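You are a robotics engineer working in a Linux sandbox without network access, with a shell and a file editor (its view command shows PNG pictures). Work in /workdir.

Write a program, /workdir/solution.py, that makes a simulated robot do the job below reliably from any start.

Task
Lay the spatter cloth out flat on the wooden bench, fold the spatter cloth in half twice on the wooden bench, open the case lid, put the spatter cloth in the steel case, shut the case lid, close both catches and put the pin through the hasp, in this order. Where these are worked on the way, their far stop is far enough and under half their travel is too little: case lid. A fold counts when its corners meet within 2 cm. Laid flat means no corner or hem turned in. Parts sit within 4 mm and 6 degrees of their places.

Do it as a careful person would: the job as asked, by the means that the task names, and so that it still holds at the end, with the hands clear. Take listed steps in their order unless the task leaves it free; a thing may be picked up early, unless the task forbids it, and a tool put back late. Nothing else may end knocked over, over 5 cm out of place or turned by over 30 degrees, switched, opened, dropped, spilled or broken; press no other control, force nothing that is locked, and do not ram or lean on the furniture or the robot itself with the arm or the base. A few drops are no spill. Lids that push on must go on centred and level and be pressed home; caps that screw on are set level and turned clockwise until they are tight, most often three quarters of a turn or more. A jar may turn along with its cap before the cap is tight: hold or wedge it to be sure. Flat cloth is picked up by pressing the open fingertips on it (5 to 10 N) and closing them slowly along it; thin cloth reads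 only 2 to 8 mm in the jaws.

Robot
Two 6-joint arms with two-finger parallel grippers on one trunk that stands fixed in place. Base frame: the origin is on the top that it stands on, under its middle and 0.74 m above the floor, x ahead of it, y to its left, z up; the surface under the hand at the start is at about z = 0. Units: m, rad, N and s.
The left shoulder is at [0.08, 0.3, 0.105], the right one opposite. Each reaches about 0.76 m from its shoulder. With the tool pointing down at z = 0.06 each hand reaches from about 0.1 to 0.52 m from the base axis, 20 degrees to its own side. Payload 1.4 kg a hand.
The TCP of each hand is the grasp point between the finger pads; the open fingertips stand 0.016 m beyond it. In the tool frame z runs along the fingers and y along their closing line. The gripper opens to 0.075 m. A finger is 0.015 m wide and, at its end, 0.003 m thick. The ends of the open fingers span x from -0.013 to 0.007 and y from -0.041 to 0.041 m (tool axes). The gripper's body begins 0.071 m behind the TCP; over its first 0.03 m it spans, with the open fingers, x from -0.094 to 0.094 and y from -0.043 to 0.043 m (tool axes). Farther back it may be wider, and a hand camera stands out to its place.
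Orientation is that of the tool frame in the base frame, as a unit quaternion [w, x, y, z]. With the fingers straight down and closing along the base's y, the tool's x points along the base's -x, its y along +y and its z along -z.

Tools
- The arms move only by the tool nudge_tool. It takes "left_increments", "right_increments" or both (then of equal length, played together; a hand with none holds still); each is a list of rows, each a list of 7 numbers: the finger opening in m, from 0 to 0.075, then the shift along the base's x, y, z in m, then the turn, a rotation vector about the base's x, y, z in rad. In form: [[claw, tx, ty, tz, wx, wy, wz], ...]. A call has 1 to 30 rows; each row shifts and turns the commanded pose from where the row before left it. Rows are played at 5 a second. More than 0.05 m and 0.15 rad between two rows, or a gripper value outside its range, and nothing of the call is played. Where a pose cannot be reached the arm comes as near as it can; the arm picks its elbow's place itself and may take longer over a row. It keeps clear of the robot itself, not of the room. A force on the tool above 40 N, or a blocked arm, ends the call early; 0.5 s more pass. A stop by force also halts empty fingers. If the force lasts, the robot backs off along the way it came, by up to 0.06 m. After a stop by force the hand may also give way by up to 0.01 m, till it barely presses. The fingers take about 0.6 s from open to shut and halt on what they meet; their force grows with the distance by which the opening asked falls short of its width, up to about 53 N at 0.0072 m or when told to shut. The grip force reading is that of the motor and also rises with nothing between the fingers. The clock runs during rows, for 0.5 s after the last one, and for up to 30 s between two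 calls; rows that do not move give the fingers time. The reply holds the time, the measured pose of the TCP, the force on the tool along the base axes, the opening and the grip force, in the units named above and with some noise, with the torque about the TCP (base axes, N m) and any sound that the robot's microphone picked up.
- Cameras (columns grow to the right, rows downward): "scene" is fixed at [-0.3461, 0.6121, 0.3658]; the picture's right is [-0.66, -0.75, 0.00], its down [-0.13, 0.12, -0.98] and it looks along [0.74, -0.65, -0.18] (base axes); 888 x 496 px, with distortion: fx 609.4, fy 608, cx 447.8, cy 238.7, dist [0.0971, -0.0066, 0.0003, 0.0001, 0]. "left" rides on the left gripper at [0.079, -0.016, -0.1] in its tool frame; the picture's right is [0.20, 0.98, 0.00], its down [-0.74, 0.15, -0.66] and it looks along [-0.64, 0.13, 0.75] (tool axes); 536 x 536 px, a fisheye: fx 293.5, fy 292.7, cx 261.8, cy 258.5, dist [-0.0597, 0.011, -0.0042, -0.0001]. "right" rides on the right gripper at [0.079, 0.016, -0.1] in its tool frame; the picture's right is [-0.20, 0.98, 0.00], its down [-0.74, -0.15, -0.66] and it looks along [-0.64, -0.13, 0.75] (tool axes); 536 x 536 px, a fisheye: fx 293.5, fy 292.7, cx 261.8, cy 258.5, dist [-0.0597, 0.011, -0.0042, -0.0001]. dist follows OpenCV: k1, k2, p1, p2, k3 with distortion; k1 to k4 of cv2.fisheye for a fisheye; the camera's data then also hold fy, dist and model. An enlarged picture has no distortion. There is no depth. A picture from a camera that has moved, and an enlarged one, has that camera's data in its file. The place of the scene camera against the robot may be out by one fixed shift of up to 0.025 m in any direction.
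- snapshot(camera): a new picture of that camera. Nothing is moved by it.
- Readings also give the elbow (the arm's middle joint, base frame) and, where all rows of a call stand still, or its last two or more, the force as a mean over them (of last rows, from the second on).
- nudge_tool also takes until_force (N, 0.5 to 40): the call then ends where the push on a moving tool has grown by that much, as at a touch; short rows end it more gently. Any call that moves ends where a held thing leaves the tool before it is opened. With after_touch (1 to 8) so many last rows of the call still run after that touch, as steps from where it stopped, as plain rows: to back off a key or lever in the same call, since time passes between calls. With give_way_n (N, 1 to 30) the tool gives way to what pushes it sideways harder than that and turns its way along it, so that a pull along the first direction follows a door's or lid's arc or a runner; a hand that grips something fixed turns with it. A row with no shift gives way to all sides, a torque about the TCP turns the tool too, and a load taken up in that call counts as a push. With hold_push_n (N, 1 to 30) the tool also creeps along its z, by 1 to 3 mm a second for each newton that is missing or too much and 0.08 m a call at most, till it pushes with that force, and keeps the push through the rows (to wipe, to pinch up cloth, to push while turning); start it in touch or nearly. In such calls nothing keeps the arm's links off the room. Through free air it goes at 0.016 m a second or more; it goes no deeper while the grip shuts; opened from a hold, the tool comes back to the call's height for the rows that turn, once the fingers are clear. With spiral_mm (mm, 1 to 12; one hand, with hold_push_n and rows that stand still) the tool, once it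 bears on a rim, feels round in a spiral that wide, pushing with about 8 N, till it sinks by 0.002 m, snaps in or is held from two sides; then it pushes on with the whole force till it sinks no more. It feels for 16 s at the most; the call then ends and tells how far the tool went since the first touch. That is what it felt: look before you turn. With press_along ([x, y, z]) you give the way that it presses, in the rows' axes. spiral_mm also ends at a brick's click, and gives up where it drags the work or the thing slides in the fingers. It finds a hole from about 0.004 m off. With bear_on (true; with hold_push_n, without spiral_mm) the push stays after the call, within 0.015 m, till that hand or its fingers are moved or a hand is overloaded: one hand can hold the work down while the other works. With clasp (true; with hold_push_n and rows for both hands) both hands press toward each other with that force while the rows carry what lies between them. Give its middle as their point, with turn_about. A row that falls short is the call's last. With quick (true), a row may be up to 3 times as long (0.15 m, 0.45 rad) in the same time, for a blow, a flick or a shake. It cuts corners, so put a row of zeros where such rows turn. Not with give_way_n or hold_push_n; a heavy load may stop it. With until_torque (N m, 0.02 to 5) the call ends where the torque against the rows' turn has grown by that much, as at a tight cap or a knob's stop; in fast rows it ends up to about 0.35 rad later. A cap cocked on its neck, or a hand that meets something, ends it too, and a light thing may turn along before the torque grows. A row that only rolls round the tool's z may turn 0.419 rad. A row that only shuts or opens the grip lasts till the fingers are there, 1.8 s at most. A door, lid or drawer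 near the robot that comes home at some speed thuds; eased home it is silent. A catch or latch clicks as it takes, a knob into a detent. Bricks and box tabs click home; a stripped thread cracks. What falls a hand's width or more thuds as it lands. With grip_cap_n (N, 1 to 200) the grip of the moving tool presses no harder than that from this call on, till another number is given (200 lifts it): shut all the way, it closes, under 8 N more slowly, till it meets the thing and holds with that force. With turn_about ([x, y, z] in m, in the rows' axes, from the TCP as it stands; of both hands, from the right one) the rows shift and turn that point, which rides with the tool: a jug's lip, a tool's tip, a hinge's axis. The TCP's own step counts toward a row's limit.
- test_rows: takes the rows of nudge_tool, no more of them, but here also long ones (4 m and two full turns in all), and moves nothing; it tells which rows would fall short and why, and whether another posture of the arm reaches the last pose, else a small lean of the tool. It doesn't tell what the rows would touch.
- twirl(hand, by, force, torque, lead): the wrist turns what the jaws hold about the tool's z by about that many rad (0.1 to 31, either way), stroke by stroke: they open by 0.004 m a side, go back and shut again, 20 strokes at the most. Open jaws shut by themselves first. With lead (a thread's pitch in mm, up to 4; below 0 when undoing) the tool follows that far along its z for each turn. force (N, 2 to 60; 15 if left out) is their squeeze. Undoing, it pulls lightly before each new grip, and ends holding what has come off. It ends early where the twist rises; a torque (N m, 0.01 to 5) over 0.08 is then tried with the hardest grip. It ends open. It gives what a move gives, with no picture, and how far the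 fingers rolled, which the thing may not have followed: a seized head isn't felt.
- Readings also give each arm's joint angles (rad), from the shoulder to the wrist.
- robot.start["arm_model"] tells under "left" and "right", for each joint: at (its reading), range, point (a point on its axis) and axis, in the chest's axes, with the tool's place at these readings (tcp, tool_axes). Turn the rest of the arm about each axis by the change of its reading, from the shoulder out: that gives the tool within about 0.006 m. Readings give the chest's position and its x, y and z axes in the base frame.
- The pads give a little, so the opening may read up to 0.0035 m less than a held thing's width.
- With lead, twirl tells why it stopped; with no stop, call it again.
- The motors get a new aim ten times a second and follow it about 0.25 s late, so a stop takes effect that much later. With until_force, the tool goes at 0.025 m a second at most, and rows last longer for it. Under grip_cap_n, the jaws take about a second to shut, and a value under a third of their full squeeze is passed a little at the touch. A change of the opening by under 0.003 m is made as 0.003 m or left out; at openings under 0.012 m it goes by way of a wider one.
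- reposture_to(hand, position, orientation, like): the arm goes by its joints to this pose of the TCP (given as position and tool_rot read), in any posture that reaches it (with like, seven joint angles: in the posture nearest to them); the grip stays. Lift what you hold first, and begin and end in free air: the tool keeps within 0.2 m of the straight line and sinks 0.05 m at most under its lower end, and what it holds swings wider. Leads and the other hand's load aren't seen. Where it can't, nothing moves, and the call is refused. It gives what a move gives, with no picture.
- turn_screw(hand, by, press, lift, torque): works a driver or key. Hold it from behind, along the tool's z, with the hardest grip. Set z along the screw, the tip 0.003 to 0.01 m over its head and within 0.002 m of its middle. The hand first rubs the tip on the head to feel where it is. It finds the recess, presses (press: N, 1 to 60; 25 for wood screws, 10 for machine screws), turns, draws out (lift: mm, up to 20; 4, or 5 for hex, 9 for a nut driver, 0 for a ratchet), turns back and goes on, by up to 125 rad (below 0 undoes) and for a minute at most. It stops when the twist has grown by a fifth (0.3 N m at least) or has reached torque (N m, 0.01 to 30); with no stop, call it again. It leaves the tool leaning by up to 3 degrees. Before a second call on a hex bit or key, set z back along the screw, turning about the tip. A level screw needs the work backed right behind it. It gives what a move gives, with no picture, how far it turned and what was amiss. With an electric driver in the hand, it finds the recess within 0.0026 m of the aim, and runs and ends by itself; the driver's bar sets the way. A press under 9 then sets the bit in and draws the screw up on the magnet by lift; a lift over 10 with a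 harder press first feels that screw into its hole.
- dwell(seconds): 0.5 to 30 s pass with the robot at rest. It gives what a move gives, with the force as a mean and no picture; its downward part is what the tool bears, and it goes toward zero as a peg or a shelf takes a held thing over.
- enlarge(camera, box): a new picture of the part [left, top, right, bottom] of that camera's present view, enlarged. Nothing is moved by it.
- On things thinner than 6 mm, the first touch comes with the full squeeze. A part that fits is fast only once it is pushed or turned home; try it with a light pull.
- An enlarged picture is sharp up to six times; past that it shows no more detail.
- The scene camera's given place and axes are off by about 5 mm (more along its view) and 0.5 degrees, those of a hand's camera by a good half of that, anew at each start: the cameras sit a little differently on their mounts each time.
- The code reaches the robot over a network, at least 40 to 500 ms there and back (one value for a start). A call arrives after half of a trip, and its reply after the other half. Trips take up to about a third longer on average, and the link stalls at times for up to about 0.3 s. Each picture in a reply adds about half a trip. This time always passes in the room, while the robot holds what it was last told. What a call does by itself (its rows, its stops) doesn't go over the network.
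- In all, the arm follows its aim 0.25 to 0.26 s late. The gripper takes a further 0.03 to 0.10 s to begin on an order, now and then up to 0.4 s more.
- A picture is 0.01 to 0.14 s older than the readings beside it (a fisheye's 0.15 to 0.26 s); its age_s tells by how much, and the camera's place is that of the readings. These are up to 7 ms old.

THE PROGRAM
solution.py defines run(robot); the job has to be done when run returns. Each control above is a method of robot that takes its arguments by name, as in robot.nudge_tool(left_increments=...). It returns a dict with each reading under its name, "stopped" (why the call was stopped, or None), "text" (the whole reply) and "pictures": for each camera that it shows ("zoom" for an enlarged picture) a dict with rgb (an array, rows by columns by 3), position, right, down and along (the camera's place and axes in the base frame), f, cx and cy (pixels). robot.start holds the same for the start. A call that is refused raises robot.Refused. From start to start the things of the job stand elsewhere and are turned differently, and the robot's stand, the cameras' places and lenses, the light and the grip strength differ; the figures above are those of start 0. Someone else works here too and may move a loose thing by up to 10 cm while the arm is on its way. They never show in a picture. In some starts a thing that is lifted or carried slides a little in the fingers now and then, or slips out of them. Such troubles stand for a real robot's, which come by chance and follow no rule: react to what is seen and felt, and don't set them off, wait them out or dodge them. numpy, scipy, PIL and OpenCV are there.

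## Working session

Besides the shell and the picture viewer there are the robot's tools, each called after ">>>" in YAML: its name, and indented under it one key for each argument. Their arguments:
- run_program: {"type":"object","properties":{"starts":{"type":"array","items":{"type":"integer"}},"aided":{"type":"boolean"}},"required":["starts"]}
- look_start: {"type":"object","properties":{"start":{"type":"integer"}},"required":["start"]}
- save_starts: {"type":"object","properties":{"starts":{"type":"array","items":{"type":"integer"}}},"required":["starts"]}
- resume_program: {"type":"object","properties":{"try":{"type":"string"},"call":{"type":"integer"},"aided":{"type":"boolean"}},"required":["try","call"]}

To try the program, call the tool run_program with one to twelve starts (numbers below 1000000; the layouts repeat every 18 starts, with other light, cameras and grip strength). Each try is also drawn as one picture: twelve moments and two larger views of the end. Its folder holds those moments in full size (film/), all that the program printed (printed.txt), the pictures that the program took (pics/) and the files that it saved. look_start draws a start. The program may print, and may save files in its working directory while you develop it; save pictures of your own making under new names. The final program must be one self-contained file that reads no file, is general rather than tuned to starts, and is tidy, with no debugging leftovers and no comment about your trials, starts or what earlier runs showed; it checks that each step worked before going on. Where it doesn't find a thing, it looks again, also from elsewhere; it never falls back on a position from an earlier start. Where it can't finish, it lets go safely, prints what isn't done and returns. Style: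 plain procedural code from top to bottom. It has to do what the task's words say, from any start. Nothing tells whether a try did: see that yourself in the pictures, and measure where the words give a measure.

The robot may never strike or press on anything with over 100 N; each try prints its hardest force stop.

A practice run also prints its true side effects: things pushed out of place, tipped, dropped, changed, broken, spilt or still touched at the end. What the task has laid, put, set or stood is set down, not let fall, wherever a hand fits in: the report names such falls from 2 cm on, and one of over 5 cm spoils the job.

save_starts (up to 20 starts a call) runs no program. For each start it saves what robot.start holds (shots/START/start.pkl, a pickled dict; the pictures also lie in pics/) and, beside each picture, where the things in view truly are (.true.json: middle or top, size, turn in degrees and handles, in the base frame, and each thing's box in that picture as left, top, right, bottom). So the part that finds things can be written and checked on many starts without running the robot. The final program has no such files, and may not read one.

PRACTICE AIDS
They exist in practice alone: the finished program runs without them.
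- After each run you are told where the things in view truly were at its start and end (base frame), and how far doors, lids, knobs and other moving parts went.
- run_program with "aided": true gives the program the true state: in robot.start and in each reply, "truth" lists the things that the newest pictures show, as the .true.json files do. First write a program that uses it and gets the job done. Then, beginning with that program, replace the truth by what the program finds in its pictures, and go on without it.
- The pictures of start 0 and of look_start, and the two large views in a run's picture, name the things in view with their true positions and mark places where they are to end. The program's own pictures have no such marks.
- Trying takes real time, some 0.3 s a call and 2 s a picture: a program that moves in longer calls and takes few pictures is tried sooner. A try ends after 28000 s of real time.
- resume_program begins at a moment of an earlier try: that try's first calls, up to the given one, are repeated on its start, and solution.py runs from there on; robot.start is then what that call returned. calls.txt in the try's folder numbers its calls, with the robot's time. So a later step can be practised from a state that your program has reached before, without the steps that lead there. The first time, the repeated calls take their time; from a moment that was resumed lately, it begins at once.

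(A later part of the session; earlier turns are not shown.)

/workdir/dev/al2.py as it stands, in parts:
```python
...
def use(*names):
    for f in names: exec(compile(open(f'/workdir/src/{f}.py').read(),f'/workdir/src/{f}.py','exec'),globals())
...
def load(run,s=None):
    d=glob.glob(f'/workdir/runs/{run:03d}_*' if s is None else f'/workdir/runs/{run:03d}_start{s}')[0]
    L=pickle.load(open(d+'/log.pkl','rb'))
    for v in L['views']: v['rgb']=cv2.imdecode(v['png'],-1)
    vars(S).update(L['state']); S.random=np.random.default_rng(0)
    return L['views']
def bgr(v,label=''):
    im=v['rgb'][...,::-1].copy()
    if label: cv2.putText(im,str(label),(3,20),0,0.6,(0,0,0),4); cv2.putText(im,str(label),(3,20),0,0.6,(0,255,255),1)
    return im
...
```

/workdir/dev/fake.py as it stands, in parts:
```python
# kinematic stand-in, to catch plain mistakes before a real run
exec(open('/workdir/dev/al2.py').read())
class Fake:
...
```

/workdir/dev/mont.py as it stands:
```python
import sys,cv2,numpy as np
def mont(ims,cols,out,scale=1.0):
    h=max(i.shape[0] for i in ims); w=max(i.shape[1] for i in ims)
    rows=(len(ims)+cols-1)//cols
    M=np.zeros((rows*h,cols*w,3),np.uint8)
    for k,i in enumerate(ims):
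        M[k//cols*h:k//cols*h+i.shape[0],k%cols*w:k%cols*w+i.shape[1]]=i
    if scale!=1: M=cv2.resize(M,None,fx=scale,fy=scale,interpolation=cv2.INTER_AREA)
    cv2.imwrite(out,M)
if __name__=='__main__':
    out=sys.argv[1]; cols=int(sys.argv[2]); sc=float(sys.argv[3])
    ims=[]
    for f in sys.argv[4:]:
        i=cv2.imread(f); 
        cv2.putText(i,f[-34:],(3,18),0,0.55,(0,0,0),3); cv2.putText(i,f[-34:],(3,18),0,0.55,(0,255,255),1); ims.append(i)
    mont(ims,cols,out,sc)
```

View /workdir/dev/b.png

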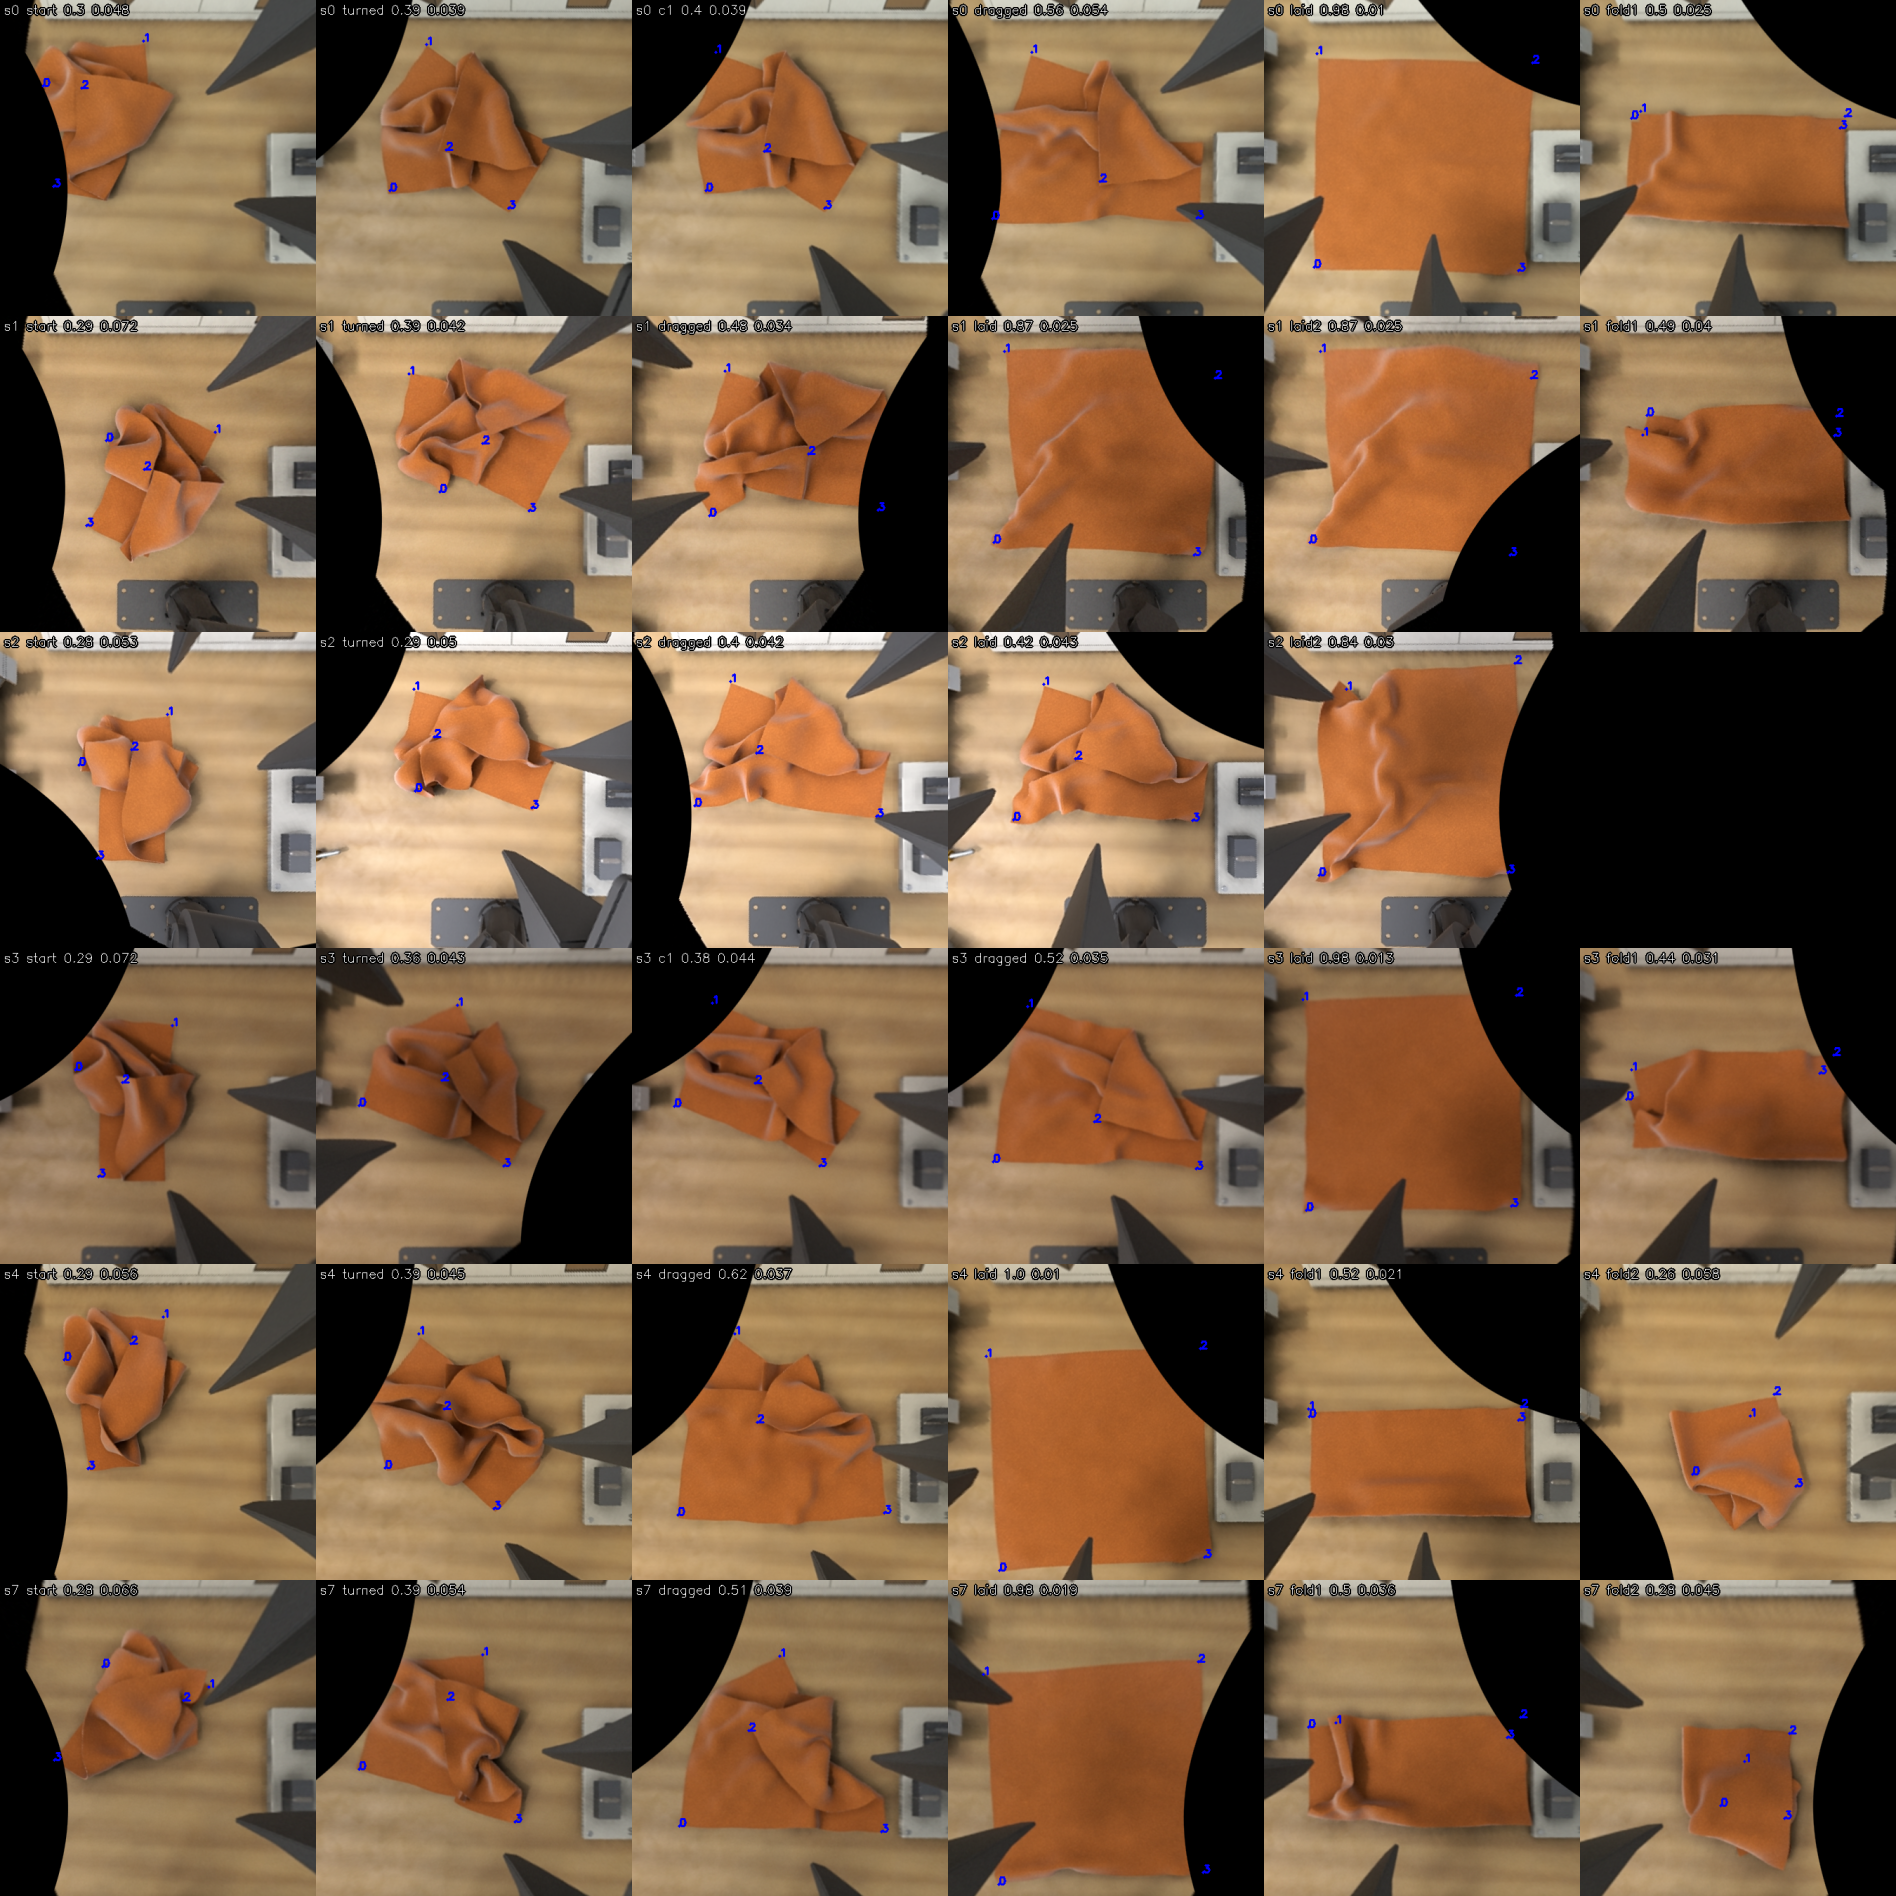

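View /workdir/dev/a.png

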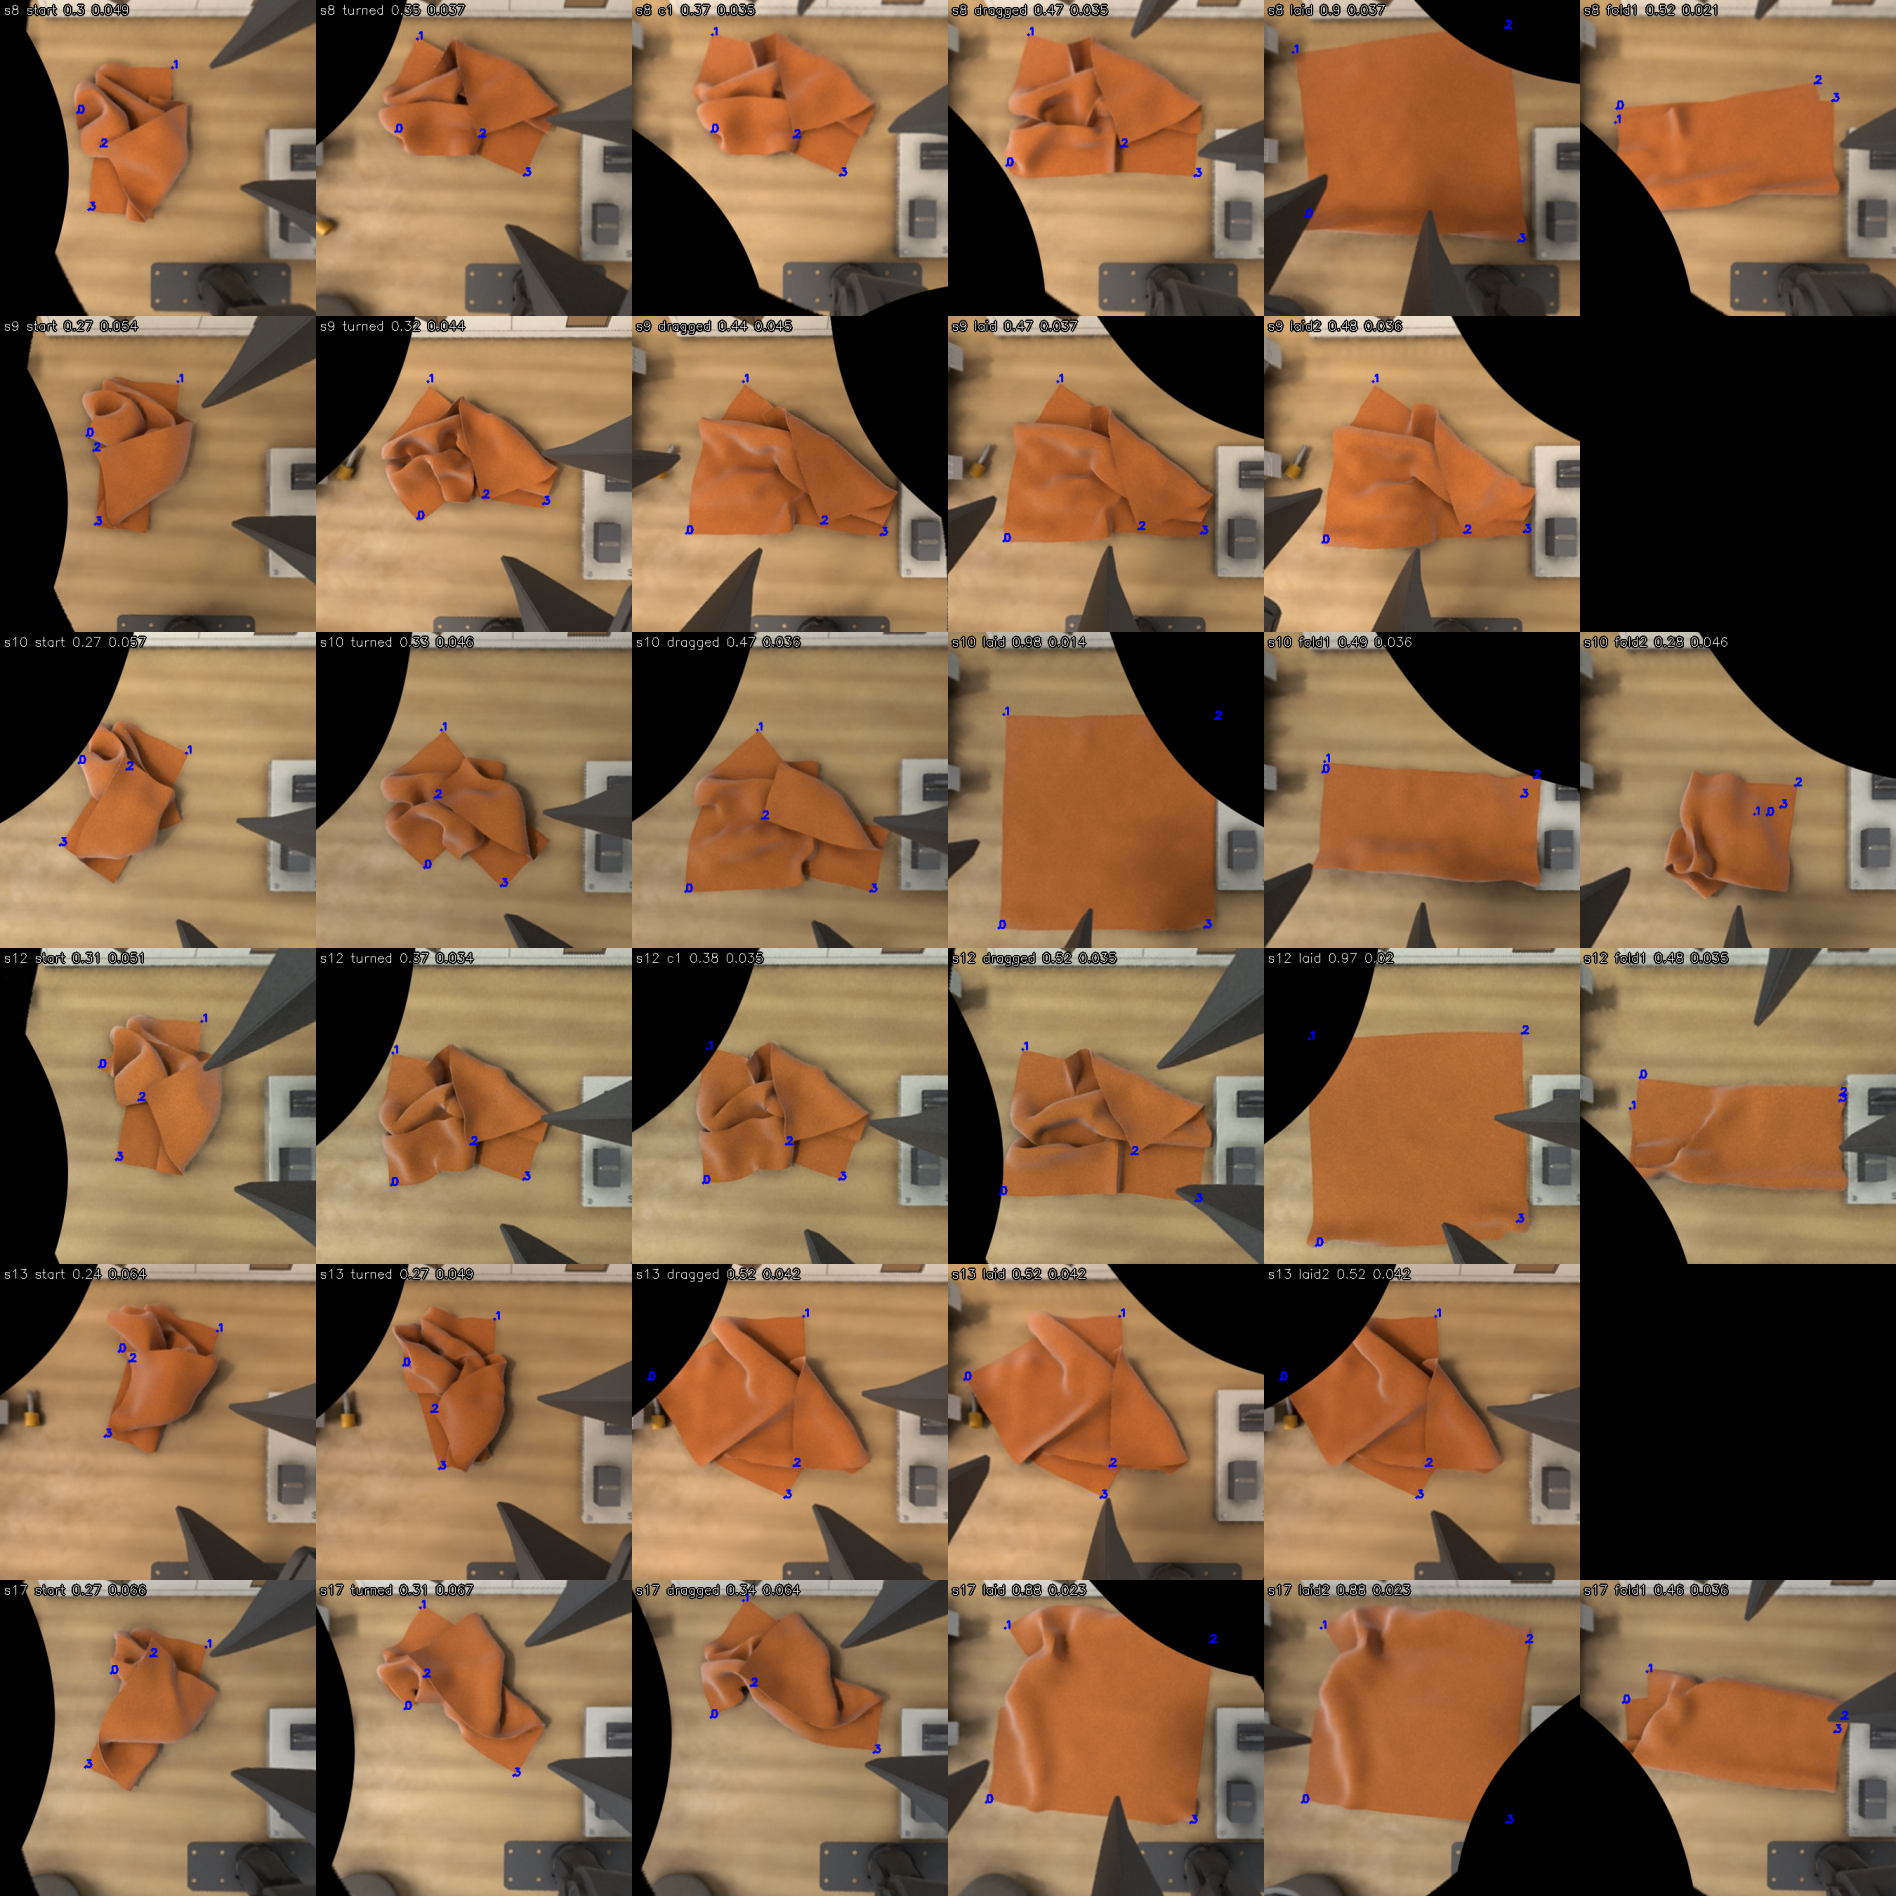

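```bash
cd /workdir
for s in 0 1 2 3 4 7 8 9 10 12 13 17; do echo S$s; grep -v "^\[[^]]*\]   " runs/018_start$s/log.txt | grep -vE "carry|STATE (start|turned|c1)" | sed 's/ w=[0-9]*//; s/ last.*//; s/^\[\([0-9]*\) t=[0-9]*\]/\1/' | cut -c1-130 | awk '/STATE/{print; next}{printf "%s; ",$0}' | sed 's/span \([0-9.]*\) pull/sp \1/g'; echo; done | cut -c1-420
```

```text
S0
11 turn 1.466 0.008135; 33 corner 1 1 1.888; 33 c1 0.09763; 50 corner 0 1 2.08; 50 corner 3 1 1.382; 50 costs [-0.0904,0.0469]; 83 STATE dragged 0.56 0.054 [[-0.162,-0.194,0.002],[0.075,-0.25,0.001],[-0.109,-0.347,0.016],[-0.161,-0.485,0.001]]
83 hem 0.0893 0.291; 100 pinched left 0.0022; 101 pinched right 0.0024; 103 sp 0.2516 0.9745; 104 sp 0.2538 2.12; 105 sp 0.256 2.392; 106 sp 0.2569 2.418; 107 sp 0.2577 4.407; 122 STATE laid 0.98 0.01 [[-0.231,-0.202,0.001],[0.073,-0.206,0.001],[0.06,-0.513,0.001],[-0.236,-0.493,0.001]]
122 ridge 0.08551 [0.25,0.05]; 136 pinched left 0.0024; 137 pinched right 0.0026; 149 STATE fold1 0.5 0.025 [[-0.019,-0.204,0.001],[-0.009,-0.217,0.003],[-0.016,-0.508,0.001],[-0.033,-0.501,0.002]]
149 ridge 0.001195 [0.0]; 158 pinched right 0.0019; 168 STATE fold2 0.21 0.053 [[-0.13,-0.332,0.001],[-0.088,-0.385,0.001],[-0.093,-0.412,0.001],[-0.139,-0.435,0.006]]

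S1
11 turn 1.978 0.008958; 32 corner 0 1 3.223; 32 corner 3 1 1.689; 32 costs [-0.014,-0.0612]; 60 STATE dragged 0.48 0.034 [[-0.135,-0.241,0.001],[0.071,-0.263,0.001],[-0.047,-0.382,0.023],[-0.127,-0.481,0.001]]
60 hem 0.4433 0.2401; 75 pinched left 0.0016; 76 pinched right 0.0022; 78 sp 0.1938 1.339; 79 sp 0.2008 1.238; 80 sp 0.2086 1.486; 81 sp 0.2138 1.498; 82 sp 0.2201 1.349; 83 sp 0.2262 1.196; 84 sp 0.2327 0.7868; 85 sp 0.2373 1.139; 86 sp 0.2431 1.525; 87 sp 0.2465 1.944; 88 sp 0.2472 1.927; 89 sp 0.2484 3.726; 102 STATE laid 0.87 0.025 [[-0.173,-0.196,0.009],[0.099,-0.211,0.001],[0.061,-0.511,0.001],[-0.191,-0.481,0.
102 hem 3.066 0.2856; 102 hem 5.361 0.2856; 102 hem 35.64 0.2856; 106 STATE laid2 0.87 0.025 [[-0.173,-0.196,0.009],[0.099,-0.211,0.001],[0.061,-0.511,0.001],[-0.191,-0.481,0.001]]
106 ridge 0.07895 [0.2,0.05]; 119 pinched left 0.0022; 120 pinched right 0.0022; 132 STATE fold1 0.49 0.04 [[0.008,-0.226,0.001],[-0.02,-0.22,0.003],[0.007,-0.496,0.002],[-0.021,-0.493,0.008]]
132 ridge 0.001973 [0.0]; 140 pinched right 0.0022; 150 STATE fold2 0.3 0.065 [[-0.078,-0.322,0.001],[-0.026,-0.392,0.001],[-0.004,-0.416,0.001],[-0.108,-0.437,0.001]]

S2
11 turn 1.378 0.006597; 32 corner 0 0; 32 corner 3 1 1.687; 32 costs [-0.0921,0.0861]; 57 STATE dragged 0.4 0.042 [[-0.098,-0.22,0.001],[0.079,-0.271,0.001],[-0.023,-0.308,0.027],[-0.113,-0.479,0.001]]
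57 hem 0.1397 0.2594; 70 pinched left 0; 71 pinched right 0.0021; 78 STATE laid 0.42 0.043 [[-0.118,-0.224,0.011],[0.075,-0.267,0.001],[-0.031,-0.312,0.023],[-0.119,-0.479,0.001]]
78 hem 0.2285 0.255; 90 pinched left 0.0023; 91 pinched right 0.0027; 93 sp 0.216 1.457; 94 sp 0.2215 1.897; 95 sp 0.2277 1.566; 96 sp 0.2308 2.134; 97 sp 0.2354 2.371; 98 sp 0.2371 2.161; 99 sp 0.2393 2.891; 100 sp 0.242 3.331; 115 STATE laid2 0.84 0.03 [[-0.197,-0.209,0.014],[0.068,-0.248,0.027],[0.105,-0.488,0.001],[-0.193,-0.478,0.001]]

S3
11 turn 1.493 0.007055; 32 corner 1 1 2.278; 32 c1 0.03274; 48 corner 0 1 1.708; 48 corner 3 1 2.928; 48 costs [-0.0984,-0.0648]; 77 STATE dragged 0.52 0.035 [[-0.155,-0.195,0.002],[0.066,-0.244,0.001],[-0.098,-0.339,0.016],[-0.165,-0.484,0.001]]
77 hem 0.11 0.2892; 90 pinched left 0.0034; 91 pinched right 0.0021; 93 sp 0.2486 2.002; 94 sp 0.2533 1.955; 95 sp 0.2558 2.453; 96 sp 0.2578 2.754; 97 sp 0.2595 3.499; 113 STATE laid 0.98 0.013 [[-0.224,-0.191,0.01],[0.076,-0.186,0.001],[0.082,-0.49,0.001],[-0.218,-0.483,0.001]]
113 ridge 0.3559 [0.35,0.05]; 127 pinched left 0.0022; 128 pinched right 0.0021; 140 STATE fold1 0.44 0.031 [[-0.066,-0.197,0.001],[-0.024,-0.204,0.001],[-0.003,-0.492,0.001],[-0.029,-0.472,0.004]]
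140 ridge 0.02256 [0.15]; 149 pinched right 0.0015; 159 STATE fold2 0.21 0.049 [[-0.114,-0.367,0.001],[-0.163,-0.312,0.002],[-0.068,-0.398,0.005],[-0.087,-0.395,0.002]]

S4
11 turn 1.355 0.006353; 34 corner 0 1 1.995; 34 corner 3 1 1.64; 34 costs [-0.0909,0.2193]; 66 STATE dragged 0.62 0.037 [[-0.208,-0.196,0.001],[0.05,-0.277,0.001],[-0.076,-0.309,0.015],[-0.205,-0.49,0.001]]
66 hem 0.0884 0.294; 79 pinched left 0.0025; 80 pinched right 0.0025; 82 sp 0.2507 0.8198; 83 sp 0.2554 1.444; 84 sp 0.2574 1.59; 85 sp 0.2578 2.976; 86 sp 0.2588 3.328; 101 STATE laid 1 0.01 [[-0.287,-0.204,0.001],[0.018,-0.185,0.001],[0.029,-0.49,0.009],[-0.268,-0.496,0.001]]
101 ridge 0.09637 [0.3,0.05]; 116 pinched left 0.0023; 117 pinched right 0.0025; 130 STATE fold1 0.52 0.021 [[-0.068,-0.195,0.001],[-0.057,-0.194,0.003],[-0.054,-0.497,0.005],[-0.073,-0.493,0.001]]
130 ridge 0.0006629 [0.0]; 139 pinched right 0.0021; 149 STATE fold2 0.26 0.058 [[-0.15,-0.291,0.001],[-0.067,-0.373,0.001],[-0.036,-0.407,0.001],[-0.167,-0.438,0.011]]

S7
11 turn 2.254 0.01036; 32 corner 0 1 1.664; 32 corner 3 1 3.263; 32 costs [-0.1027,-0.03]; 59 STATE dragged 0.51 0.039 [[-0.201,-0.198,0.002],[0.041,-0.341,0.001],[-0.065,-0.297,0.016],[-0.209,-0.486,0.001]]
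59 hem 0.1218 0.2881; 75 pinched left 0.0023; 76 pinched right 0.0023; 78 sp 0.2451 0.6642; 79 sp 0.251 0.9657; 80 sp 0.254 2.183; 81 sp 0.2552 2.492; 82 sp 0.2568 3.234; 97 STATE laid 0.98 0.019 [[-0.284,-0.203,0.001],[0.015,-0.181,0.001],[0.033,-0.487,0.001],[-0.267,-0.494,0.001]]
97 ridge 0.2632 [0.4,0.05]; 111 pinched left 0.0023; 112 pinched right 0.0023; 124 STATE fold1 0.5 0.036 [[-0.06,-0.194,0.002],[-0.054,-0.233,0.002],[-0.046,-0.496,0.001],[-0.075,-0.477,0.002]]
124 ridge 0.0002691 [0.0]; 133 pinched right 0.002; 143 STATE fold2 0.28 0.045 [[-0.172,-0.331,0.001],[-0.109,-0.365,0.003],[-0.069,-0.429,0.001],[-0.19,-0.422,0.001]]

S8
11 turn 1.455 0.007753; 35 corner 1 1 2.856; 35 c1 0.1894; 53 corner 0 0; 53 corner 3 1 1.373; 53 costs [0.0112,-0.0436]; 82 STATE dragged 0.47 0.035 [[-0.086,-0.214,0.001],[0.1,-0.245,0.001],[-0.059,-0.377,0.01],[-0.101,-0.482,0.001]]
82 hem 0.2233 0.2684; 94 pinched left 0.0023; 95 pinched right 0.0023; 97 sp 0.2283 1.324; 98 sp 0.2348 0.7279; 99 sp 0.2422 1.915; 100 sp 0.2479 1.126; 101 sp 0.2532 1.13; 102 sp 0.2597 0.8592; 103 sp 0.2631 2.21; 119 STATE laid 0.9 0.037 [[-0.159,-0.19,0.003],[0.075,-0.172,0.001],[0.11,-0.474,0.001],[-0.194,-0.493,0.001]]
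119 ridge 0.1259 [0.05,0.2]; 135 pinched left 0.0026; 136 pinched right 0.002; 148 STATE fold1 0.52 0.021 [[-0.005,-0.183,0.001],[-0.025,-0.181,0.004],[0.031,-0.465,0.001],[0.006,-0.49,0.002]]
148 ridge 0.006038 [0.0]; 156 pinched right 0.0043; 166 STATE fold2 0.26 0.041 [[-0.051,-0.322,0.001],[-0.098,-0.302,0.001],[0.016,-0.367,0.019],[-0.045,-0.415,0.006]]

S9
11 turn 1.623 0.007495; 31 corner 0 1 1.935; 31 corner 3 1 3.185; 31 costs [-0.0763,0.0354]; 55 STATE dragged 0.44 0.045 [[-0.16,-0.208,0.001],[0.056,-0.289,0.001],[-0.146,-0.4,0.003],[-0.162,-0.485,0.001]]
55 hem 0.09423 0.277; 69 pinched left 0.0022; 70 pinched right 0; 77 STATE laid 0.47 0.037 [[-0.171,-0.21,0.001],[0.056,-0.287,0.001],[-0.154,-0.402,0.003],[-0.16,-0.491,0.001]]
77 hem 0.0955 0.2812; 92 pinched left 0.0025; 93 pinched right 0; 100 STATE laid2 0.48 0.036 [[-0.173,-0.214,0.001],[0.056,-0.286,0.001],[-0.159,-0.416,0.003],[-0.158,-0.501,0.001]]

S10
11 turn 1.798 0.00868; 31 corner 0 1 1.959; 31 corner 3 1 1.812; 31 costs [-0.0329,0.2159]; 58 STATE dragged 0.47 0.036 [[-0.22,-0.207,0.002],[0.01,-0.309,0.001],[-0.116,-0.316,0.011],[-0.22,-0.47,0.001]]
58 hem 0.1206 0.263; 74 pinched left 0.0024; 75 pinched right 0.0021; 77 sp 0.2171 1.042; 78 sp 0.2225 1.507; 79 sp 0.2286 1.131; 80 sp 0.2353 1.877; 81 sp 0.2399 1.48; 82 sp 0.2441 1.561; 83 sp 0.2459 2.129; 84 sp 0.2485 2.741; 85 sp 0.2503 2.646; 86 sp 0.2513 3.42; 99 STATE laid 0.98 0.014 [[-0.272,-0.203,0.001],[0.032,-0.21,0.001],[0.026,-0.511,0.002],[-0.271,-0.496,0.001]]
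99 ridge 0.144 [0.35,0.05]; 114 pinched left 0.0022; 115 pinched right 0.0021; 127 STATE fold1 0.49 0.036 [[-0.05,-0.214,0.001],[-0.035,-0.217,0.001],[-0.058,-0.515,0.013],[-0.085,-0.497,0.009]]
127 ridge 0.0009433 [0.0]; 136 pinched right 0.0027; 146 STATE fold2 0.28 0.046 [[-0.111,-0.397,0.001],[-0.11,-0.379,0.001],[-0.069,-0.437,0.001],[-0.1,-0.416,0.001]]

S12
11 turn 1.53 0.006531; 32 corner 1 1 1.364; 32 c1 -0.07906; 52 corner 0 1 1.756; 52 corner 3 1 1.971; 52 costs [-0.0977,0.0153]; 81 STATE dragged 0.52 0.035 [[-0.201,-0.205,0.002],[0.005,-0.237,0.001],[-0.144,-0.392,0.029],[-0.211,-0.483,0.001]]
81 hem 0.1027 0.2782; 96 pinched left 0.0022; 97 pinched right 0.0022; 99 sp 0.2349 2; 100 sp 0.2384 1.838; 101 sp 0.2463 1.957; 102 sp 0.2522 1.454; 103 sp 0.2571 1.064; 104 sp 0.2597 2.942; 105 sp 0.2602 2.516; 106 sp 0.2609 3.284; 121 STATE laid 0.97 0.02 [[-0.274,-0.205,0.006],[0.02,-0.195,0.001],[0.028,-0.498,0.001],[-0.24,-0.491,0.001]]
121 ridge 0.447 [0.4,0.05]; 137 pinched left 0.0024; 138 pinched right 0.0021; 150 STATE fold1 0.48 0.035 [[-0.035,-0.216,0.001],[-0.079,-0.202,0.003],[-0.06,-0.501,0.001],[-0.068,-0.5,0.011]]
150 ridge 0.0226 [0.15]; 160 pinched right 0.002; 170 STATE fold2 0.23 0.049 [[-0.113,-0.364,0.001],[-0.115,-0.333,0.001],[-0.085,-0.421,0.001],[-0.229,-0.448,0.001]]

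S13
12 turn 1.735 0.007393; 36 corner 0 0; 36 corner 3 1 3.726; 36 costs [0.1165,0.2885]; 67 STATE dragged 0.52 0.042 [[-0.015,-0.154,0.009],[0.075,-0.375,0.001],[-0.138,-0.361,0.015],[-0.183,-0.348,0.001]]
67 hem 24 0.2566; 67 hem 23.88 0.2566; 67 hem 23.88 0.2566; 72 STATE laid 0.52 0.042 [[-0.015,-0.154,0.009],[0.075,-0.375,0.001],[-0.138,-0.361,0.015],[-0.183,-0.348,0.001]]
72 hem 24 0.2566; 72 hem 23.88 0.2566; 72 hem 23.88 0.2566; 77 STATE laid2 0.52 0.042 [[-0.015,-0.154,0.009],[0.075,-0.375,0.001],[-0.138,-0.361,0.015],[-0.183,-0.348,0.001]]

S17
11 turn 2.024 0.009489; 33 corner 0 0; 33 corner 3 1 2.266; 33 costs [-0.0217,0.0437]; 62 STATE dragged 0.34 0.064 [[-0.046,-0.243,0.002],[0.12,-0.289,0.001],[-0.001,-0.3,0.064],[-0.096,-0.475,0.001]]
62 hem 1.299 0.2373; 77 pinched left 0.0003; 78 pinched right 0.0024; 80 sp 0.1922 1.424; 81 sp 0.198 1.006; 82 sp 0.2035 1.193; 83 sp 0.2094 1.608; 84 sp 0.2141 0.3371; 85 sp 0.2184 1.368; 86 sp 0.2205 1.382; 87 sp 0.2217 2.203; 88 sp 0.2234 2.743; 89 sp 0.2246 3.106; 104 STATE laid 0.88 0.023 [[-0.167,-0.185,0.001],[0.081,-0.212,0.001],[0.061,-0.504,0.001],[-0.196,-0.476,0.004]]
104 hem 137.4 0.2924; 104 hem 95.23 0.2924; 104 hem 40.12 0.2924; 108 STATE laid2 0.88 0.023 [[-0.167,-0.185,0.001],[0.081,-0.212,0.001],[0.061,-0.504,0.001],[-0.196,-0.476,0.004]]
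108 ridge 0.09476 [0.0,0.2]; 120 pinched left 0.003; 121 pinched right 0.0024; 133 STATE fold1 0.46 0.036 [[-0.025,-0.192,0.001],[0.019,-0.226,0.001],[-0.048,-0.503,0.001],[-0.067,-0.493,0.001]]
133 ridge 0.01851 [0.0]; 143 pinched right 0.0029; 153 STATE fold2 0.29 0.046 [[-0.079,-0.388,0.003],[-0.027,-0.334,0.001],[-0.03,-0.464,0.001],[-0.068,-0.387,0.001]]
```

```bash
cd /workdir; cat > dev/v20.py <<'E'
exec(open('/workdir/dev/al2.py').read()); use('b_calib','c_move','d_hold','e_see')
# v20 RUN WHERE cols starts : raw hand views whose call stack holds WHERE (crop round the fingers)
run=int(sys.argv[1]); ims=[]; cols=int(sys.argv[3]); W=int(1900/cols); N=int(os.environ.get('N',99))
for s in map(int,sys.argv[4:]):
    V=load(run,s); k=0
    for i,v in enumerate(V):
        if any(w in sys.argv[2].split(',') for w in v['where'][-1:]) and k<N:
            k+=1; im=bgr(v)
            if 'hand' in v: im=im[60:400,90:430]
            else: im=im[20:420,180:580]
            im=cv2.resize(im,(W,W),interpolation=cv2.INTER_CUBIC); cv2.putText(im,f"s{s} {i} {v.get('hand','')}",(3,20),0,.6,(0,255,255),2); ims.append(im)
mont(ims,cols,'/workdir/dev/a.png',1.0)
E
N=4 python dev/v20.py 18 pinch,lay_sheet 6 0 3 12; N=6 python dev/v20.py 18 pinch,lay_sheet 6 0 3 7 12; for s in 0 3 4 7 10 12; do grep "lay_sheet/draw\|let_go/fingers" runs/018_start$s/log.txt | head -4 | cut -c1-150; done
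```

```text
[116 t=214 w=436]     near_hem/lay_sheet/let_go/fingers l 4 tip [-0.1909,-0.203,0.0248] F [-0.4,-0.6,0.1] w 0.0403 0.1 
[116 t=214 w=436]     near_hem/lay_sheet/let_go/fingers r 4 tip [-0.1994,-0.4812,0.0167] F [-1.1,0.2,-0.5] w 0.0397 0.1 
[143 t=276 w=606]     hang_and_lay/let_go/fingers l 4 tip [-0.1383,-0.2267,0.0104] F [-0.1,-1.1,0.5] w 0.0304 0.1 
[143 t=276 w=606]     hang_and_lay/let_go/fingers r 4 tip [-0.1544,-0.4814,0.0154] F [1.2,0.3,0.7] w 0.0306 0.1 
[106 t=214 w=474]     near_hem/lay_sheet/let_go/fingers l 4 tip [-0.1927,-0.2053,0.026] F [0.0,-0.7,0.7] w 0.04 0 
[106 t=214 w=474]     near_hem/lay_sheet/let_go/fingers r 4 tip [-0.19,-0.4788,0.0187] F [-0.3,0.6,1.0] w 0.04 0.2 
[134 t=315 w=720]     hang_and_lay/let_go/fingers l 4 tip [-0.1274,-0.2222,0.012] F [-0.9,2.8,-0.1] w 0.0302 0 
[134 t=315 w=720]     hang_and_lay/let_go/fingers r 4 tip [-0.1259,-0.471,0.0146] F [1.0,-0.6,0.2] w 0.0295 0.1 
[95 t=184 w=403]     near_hem/lay_sheet/let_go/fingers l 4 tip [-0.2411,-0.2071,0.029] F [-0.8,0.3,0.1] w 0.0403 0.1 
[95 t=184 w=403]     near_hem/lay_sheet/let_go/fingers r 4 tip [-0.2431,-0.4801,0.0155] F [0.8,-0.7,0.8] w 0.0397 0.1 
[123 t=238 w=545]     hang_and_lay/let_go/fingers l 4 tip [-0.1886,-0.2252,0.0152] F [-0.4,1.9,0.3] w 0.0302 0.1 
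[123 t=238 w=545]     hang_and_lay/let_go/fingers r 4 tip [-0.1863,-0.4751,0.0144] F [1.8,-0.1,0.0] w 0.0294 0 
[91 t=161 w=353]     near_hem/lay_sheet/let_go/fingers l 4 tip [-0.2371,-0.2033,0.0252] F [0.4,1.4,-0.4] w 0.0402 0.1 
[91 t=161 w=353]     near_hem/lay_sheet/let_go/fingers r 4 tip [-0.2404,-0.4781,0.0149] F [-0.1,0.5,-0.1] w 0.0402 0.1 
[118 t=214 w=503]     hang_and_lay/let_go/fingers l 4 tip [-0.1777,-0.2358,0.011] F [0.7,-0.6,0.2] w 0.03 0.1 
[118 t=214 w=503]     hang_and_lay/let_go/fingers r 4 tip [-0.1808,-0.4779,0.0147] F [1.1,-0.3,0.3] w 0.03 0.1 
[93 t=164 w=368]     near_hem/lay_sheet/let_go/fingers l 4 tip [-0.237,-0.204,0.0178] F [-0.7,1.0,0.4] w 0.0403 0.1 
[93 t=164 w=368]     near_hem/lay_sheet/let_go/fingers r 4 tip [-0.2475,-0.4779,0.0137] F [-1.4,0.3,-0.1] w 0.04 0.1 
[121 t=222 w=527]     hang_and_lay/let_go/fingers l 4 tip [-0.1706,-0.2369,0.0099] F [0.3,-0.3,-0.7] w 0.0302 0.1 
[121 t=222 w=527]     hang_and_lay/let_go/fingers r 4 tip [-0.189,-0.4829,0.0144] F [1.6,-0.2,0.1] w 0.0301 0 
[115 t=235 w=488]     near_hem/lay_sheet/let_go/fingers l 4 tip [-0.2384,-0.2057,0.0281] F [1.3,-1.1,0.4] w 0.0403 0 
[115 t=235 w=488]     near_hem/lay_sheet/let_go/fingers r 4 tip [-0.2369,-0.4821,0.0143] F [0.2,0.0,0.3] w 0.0403 0.1 
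[144 t=304 w=662]     hang_and_lay/let_go/fingers l 4 tip [-0.1715,-0.2318,0.019] F [-1.7,2.4,-0.1] w 0.0304 0 
[144 t=304 w=662]     hang_and_lay/let_go/fingers r 4 tip [-0.171,-0.4779,0.0138] F [0.0,0.0,-1.3] w 0.03 0.1 
```

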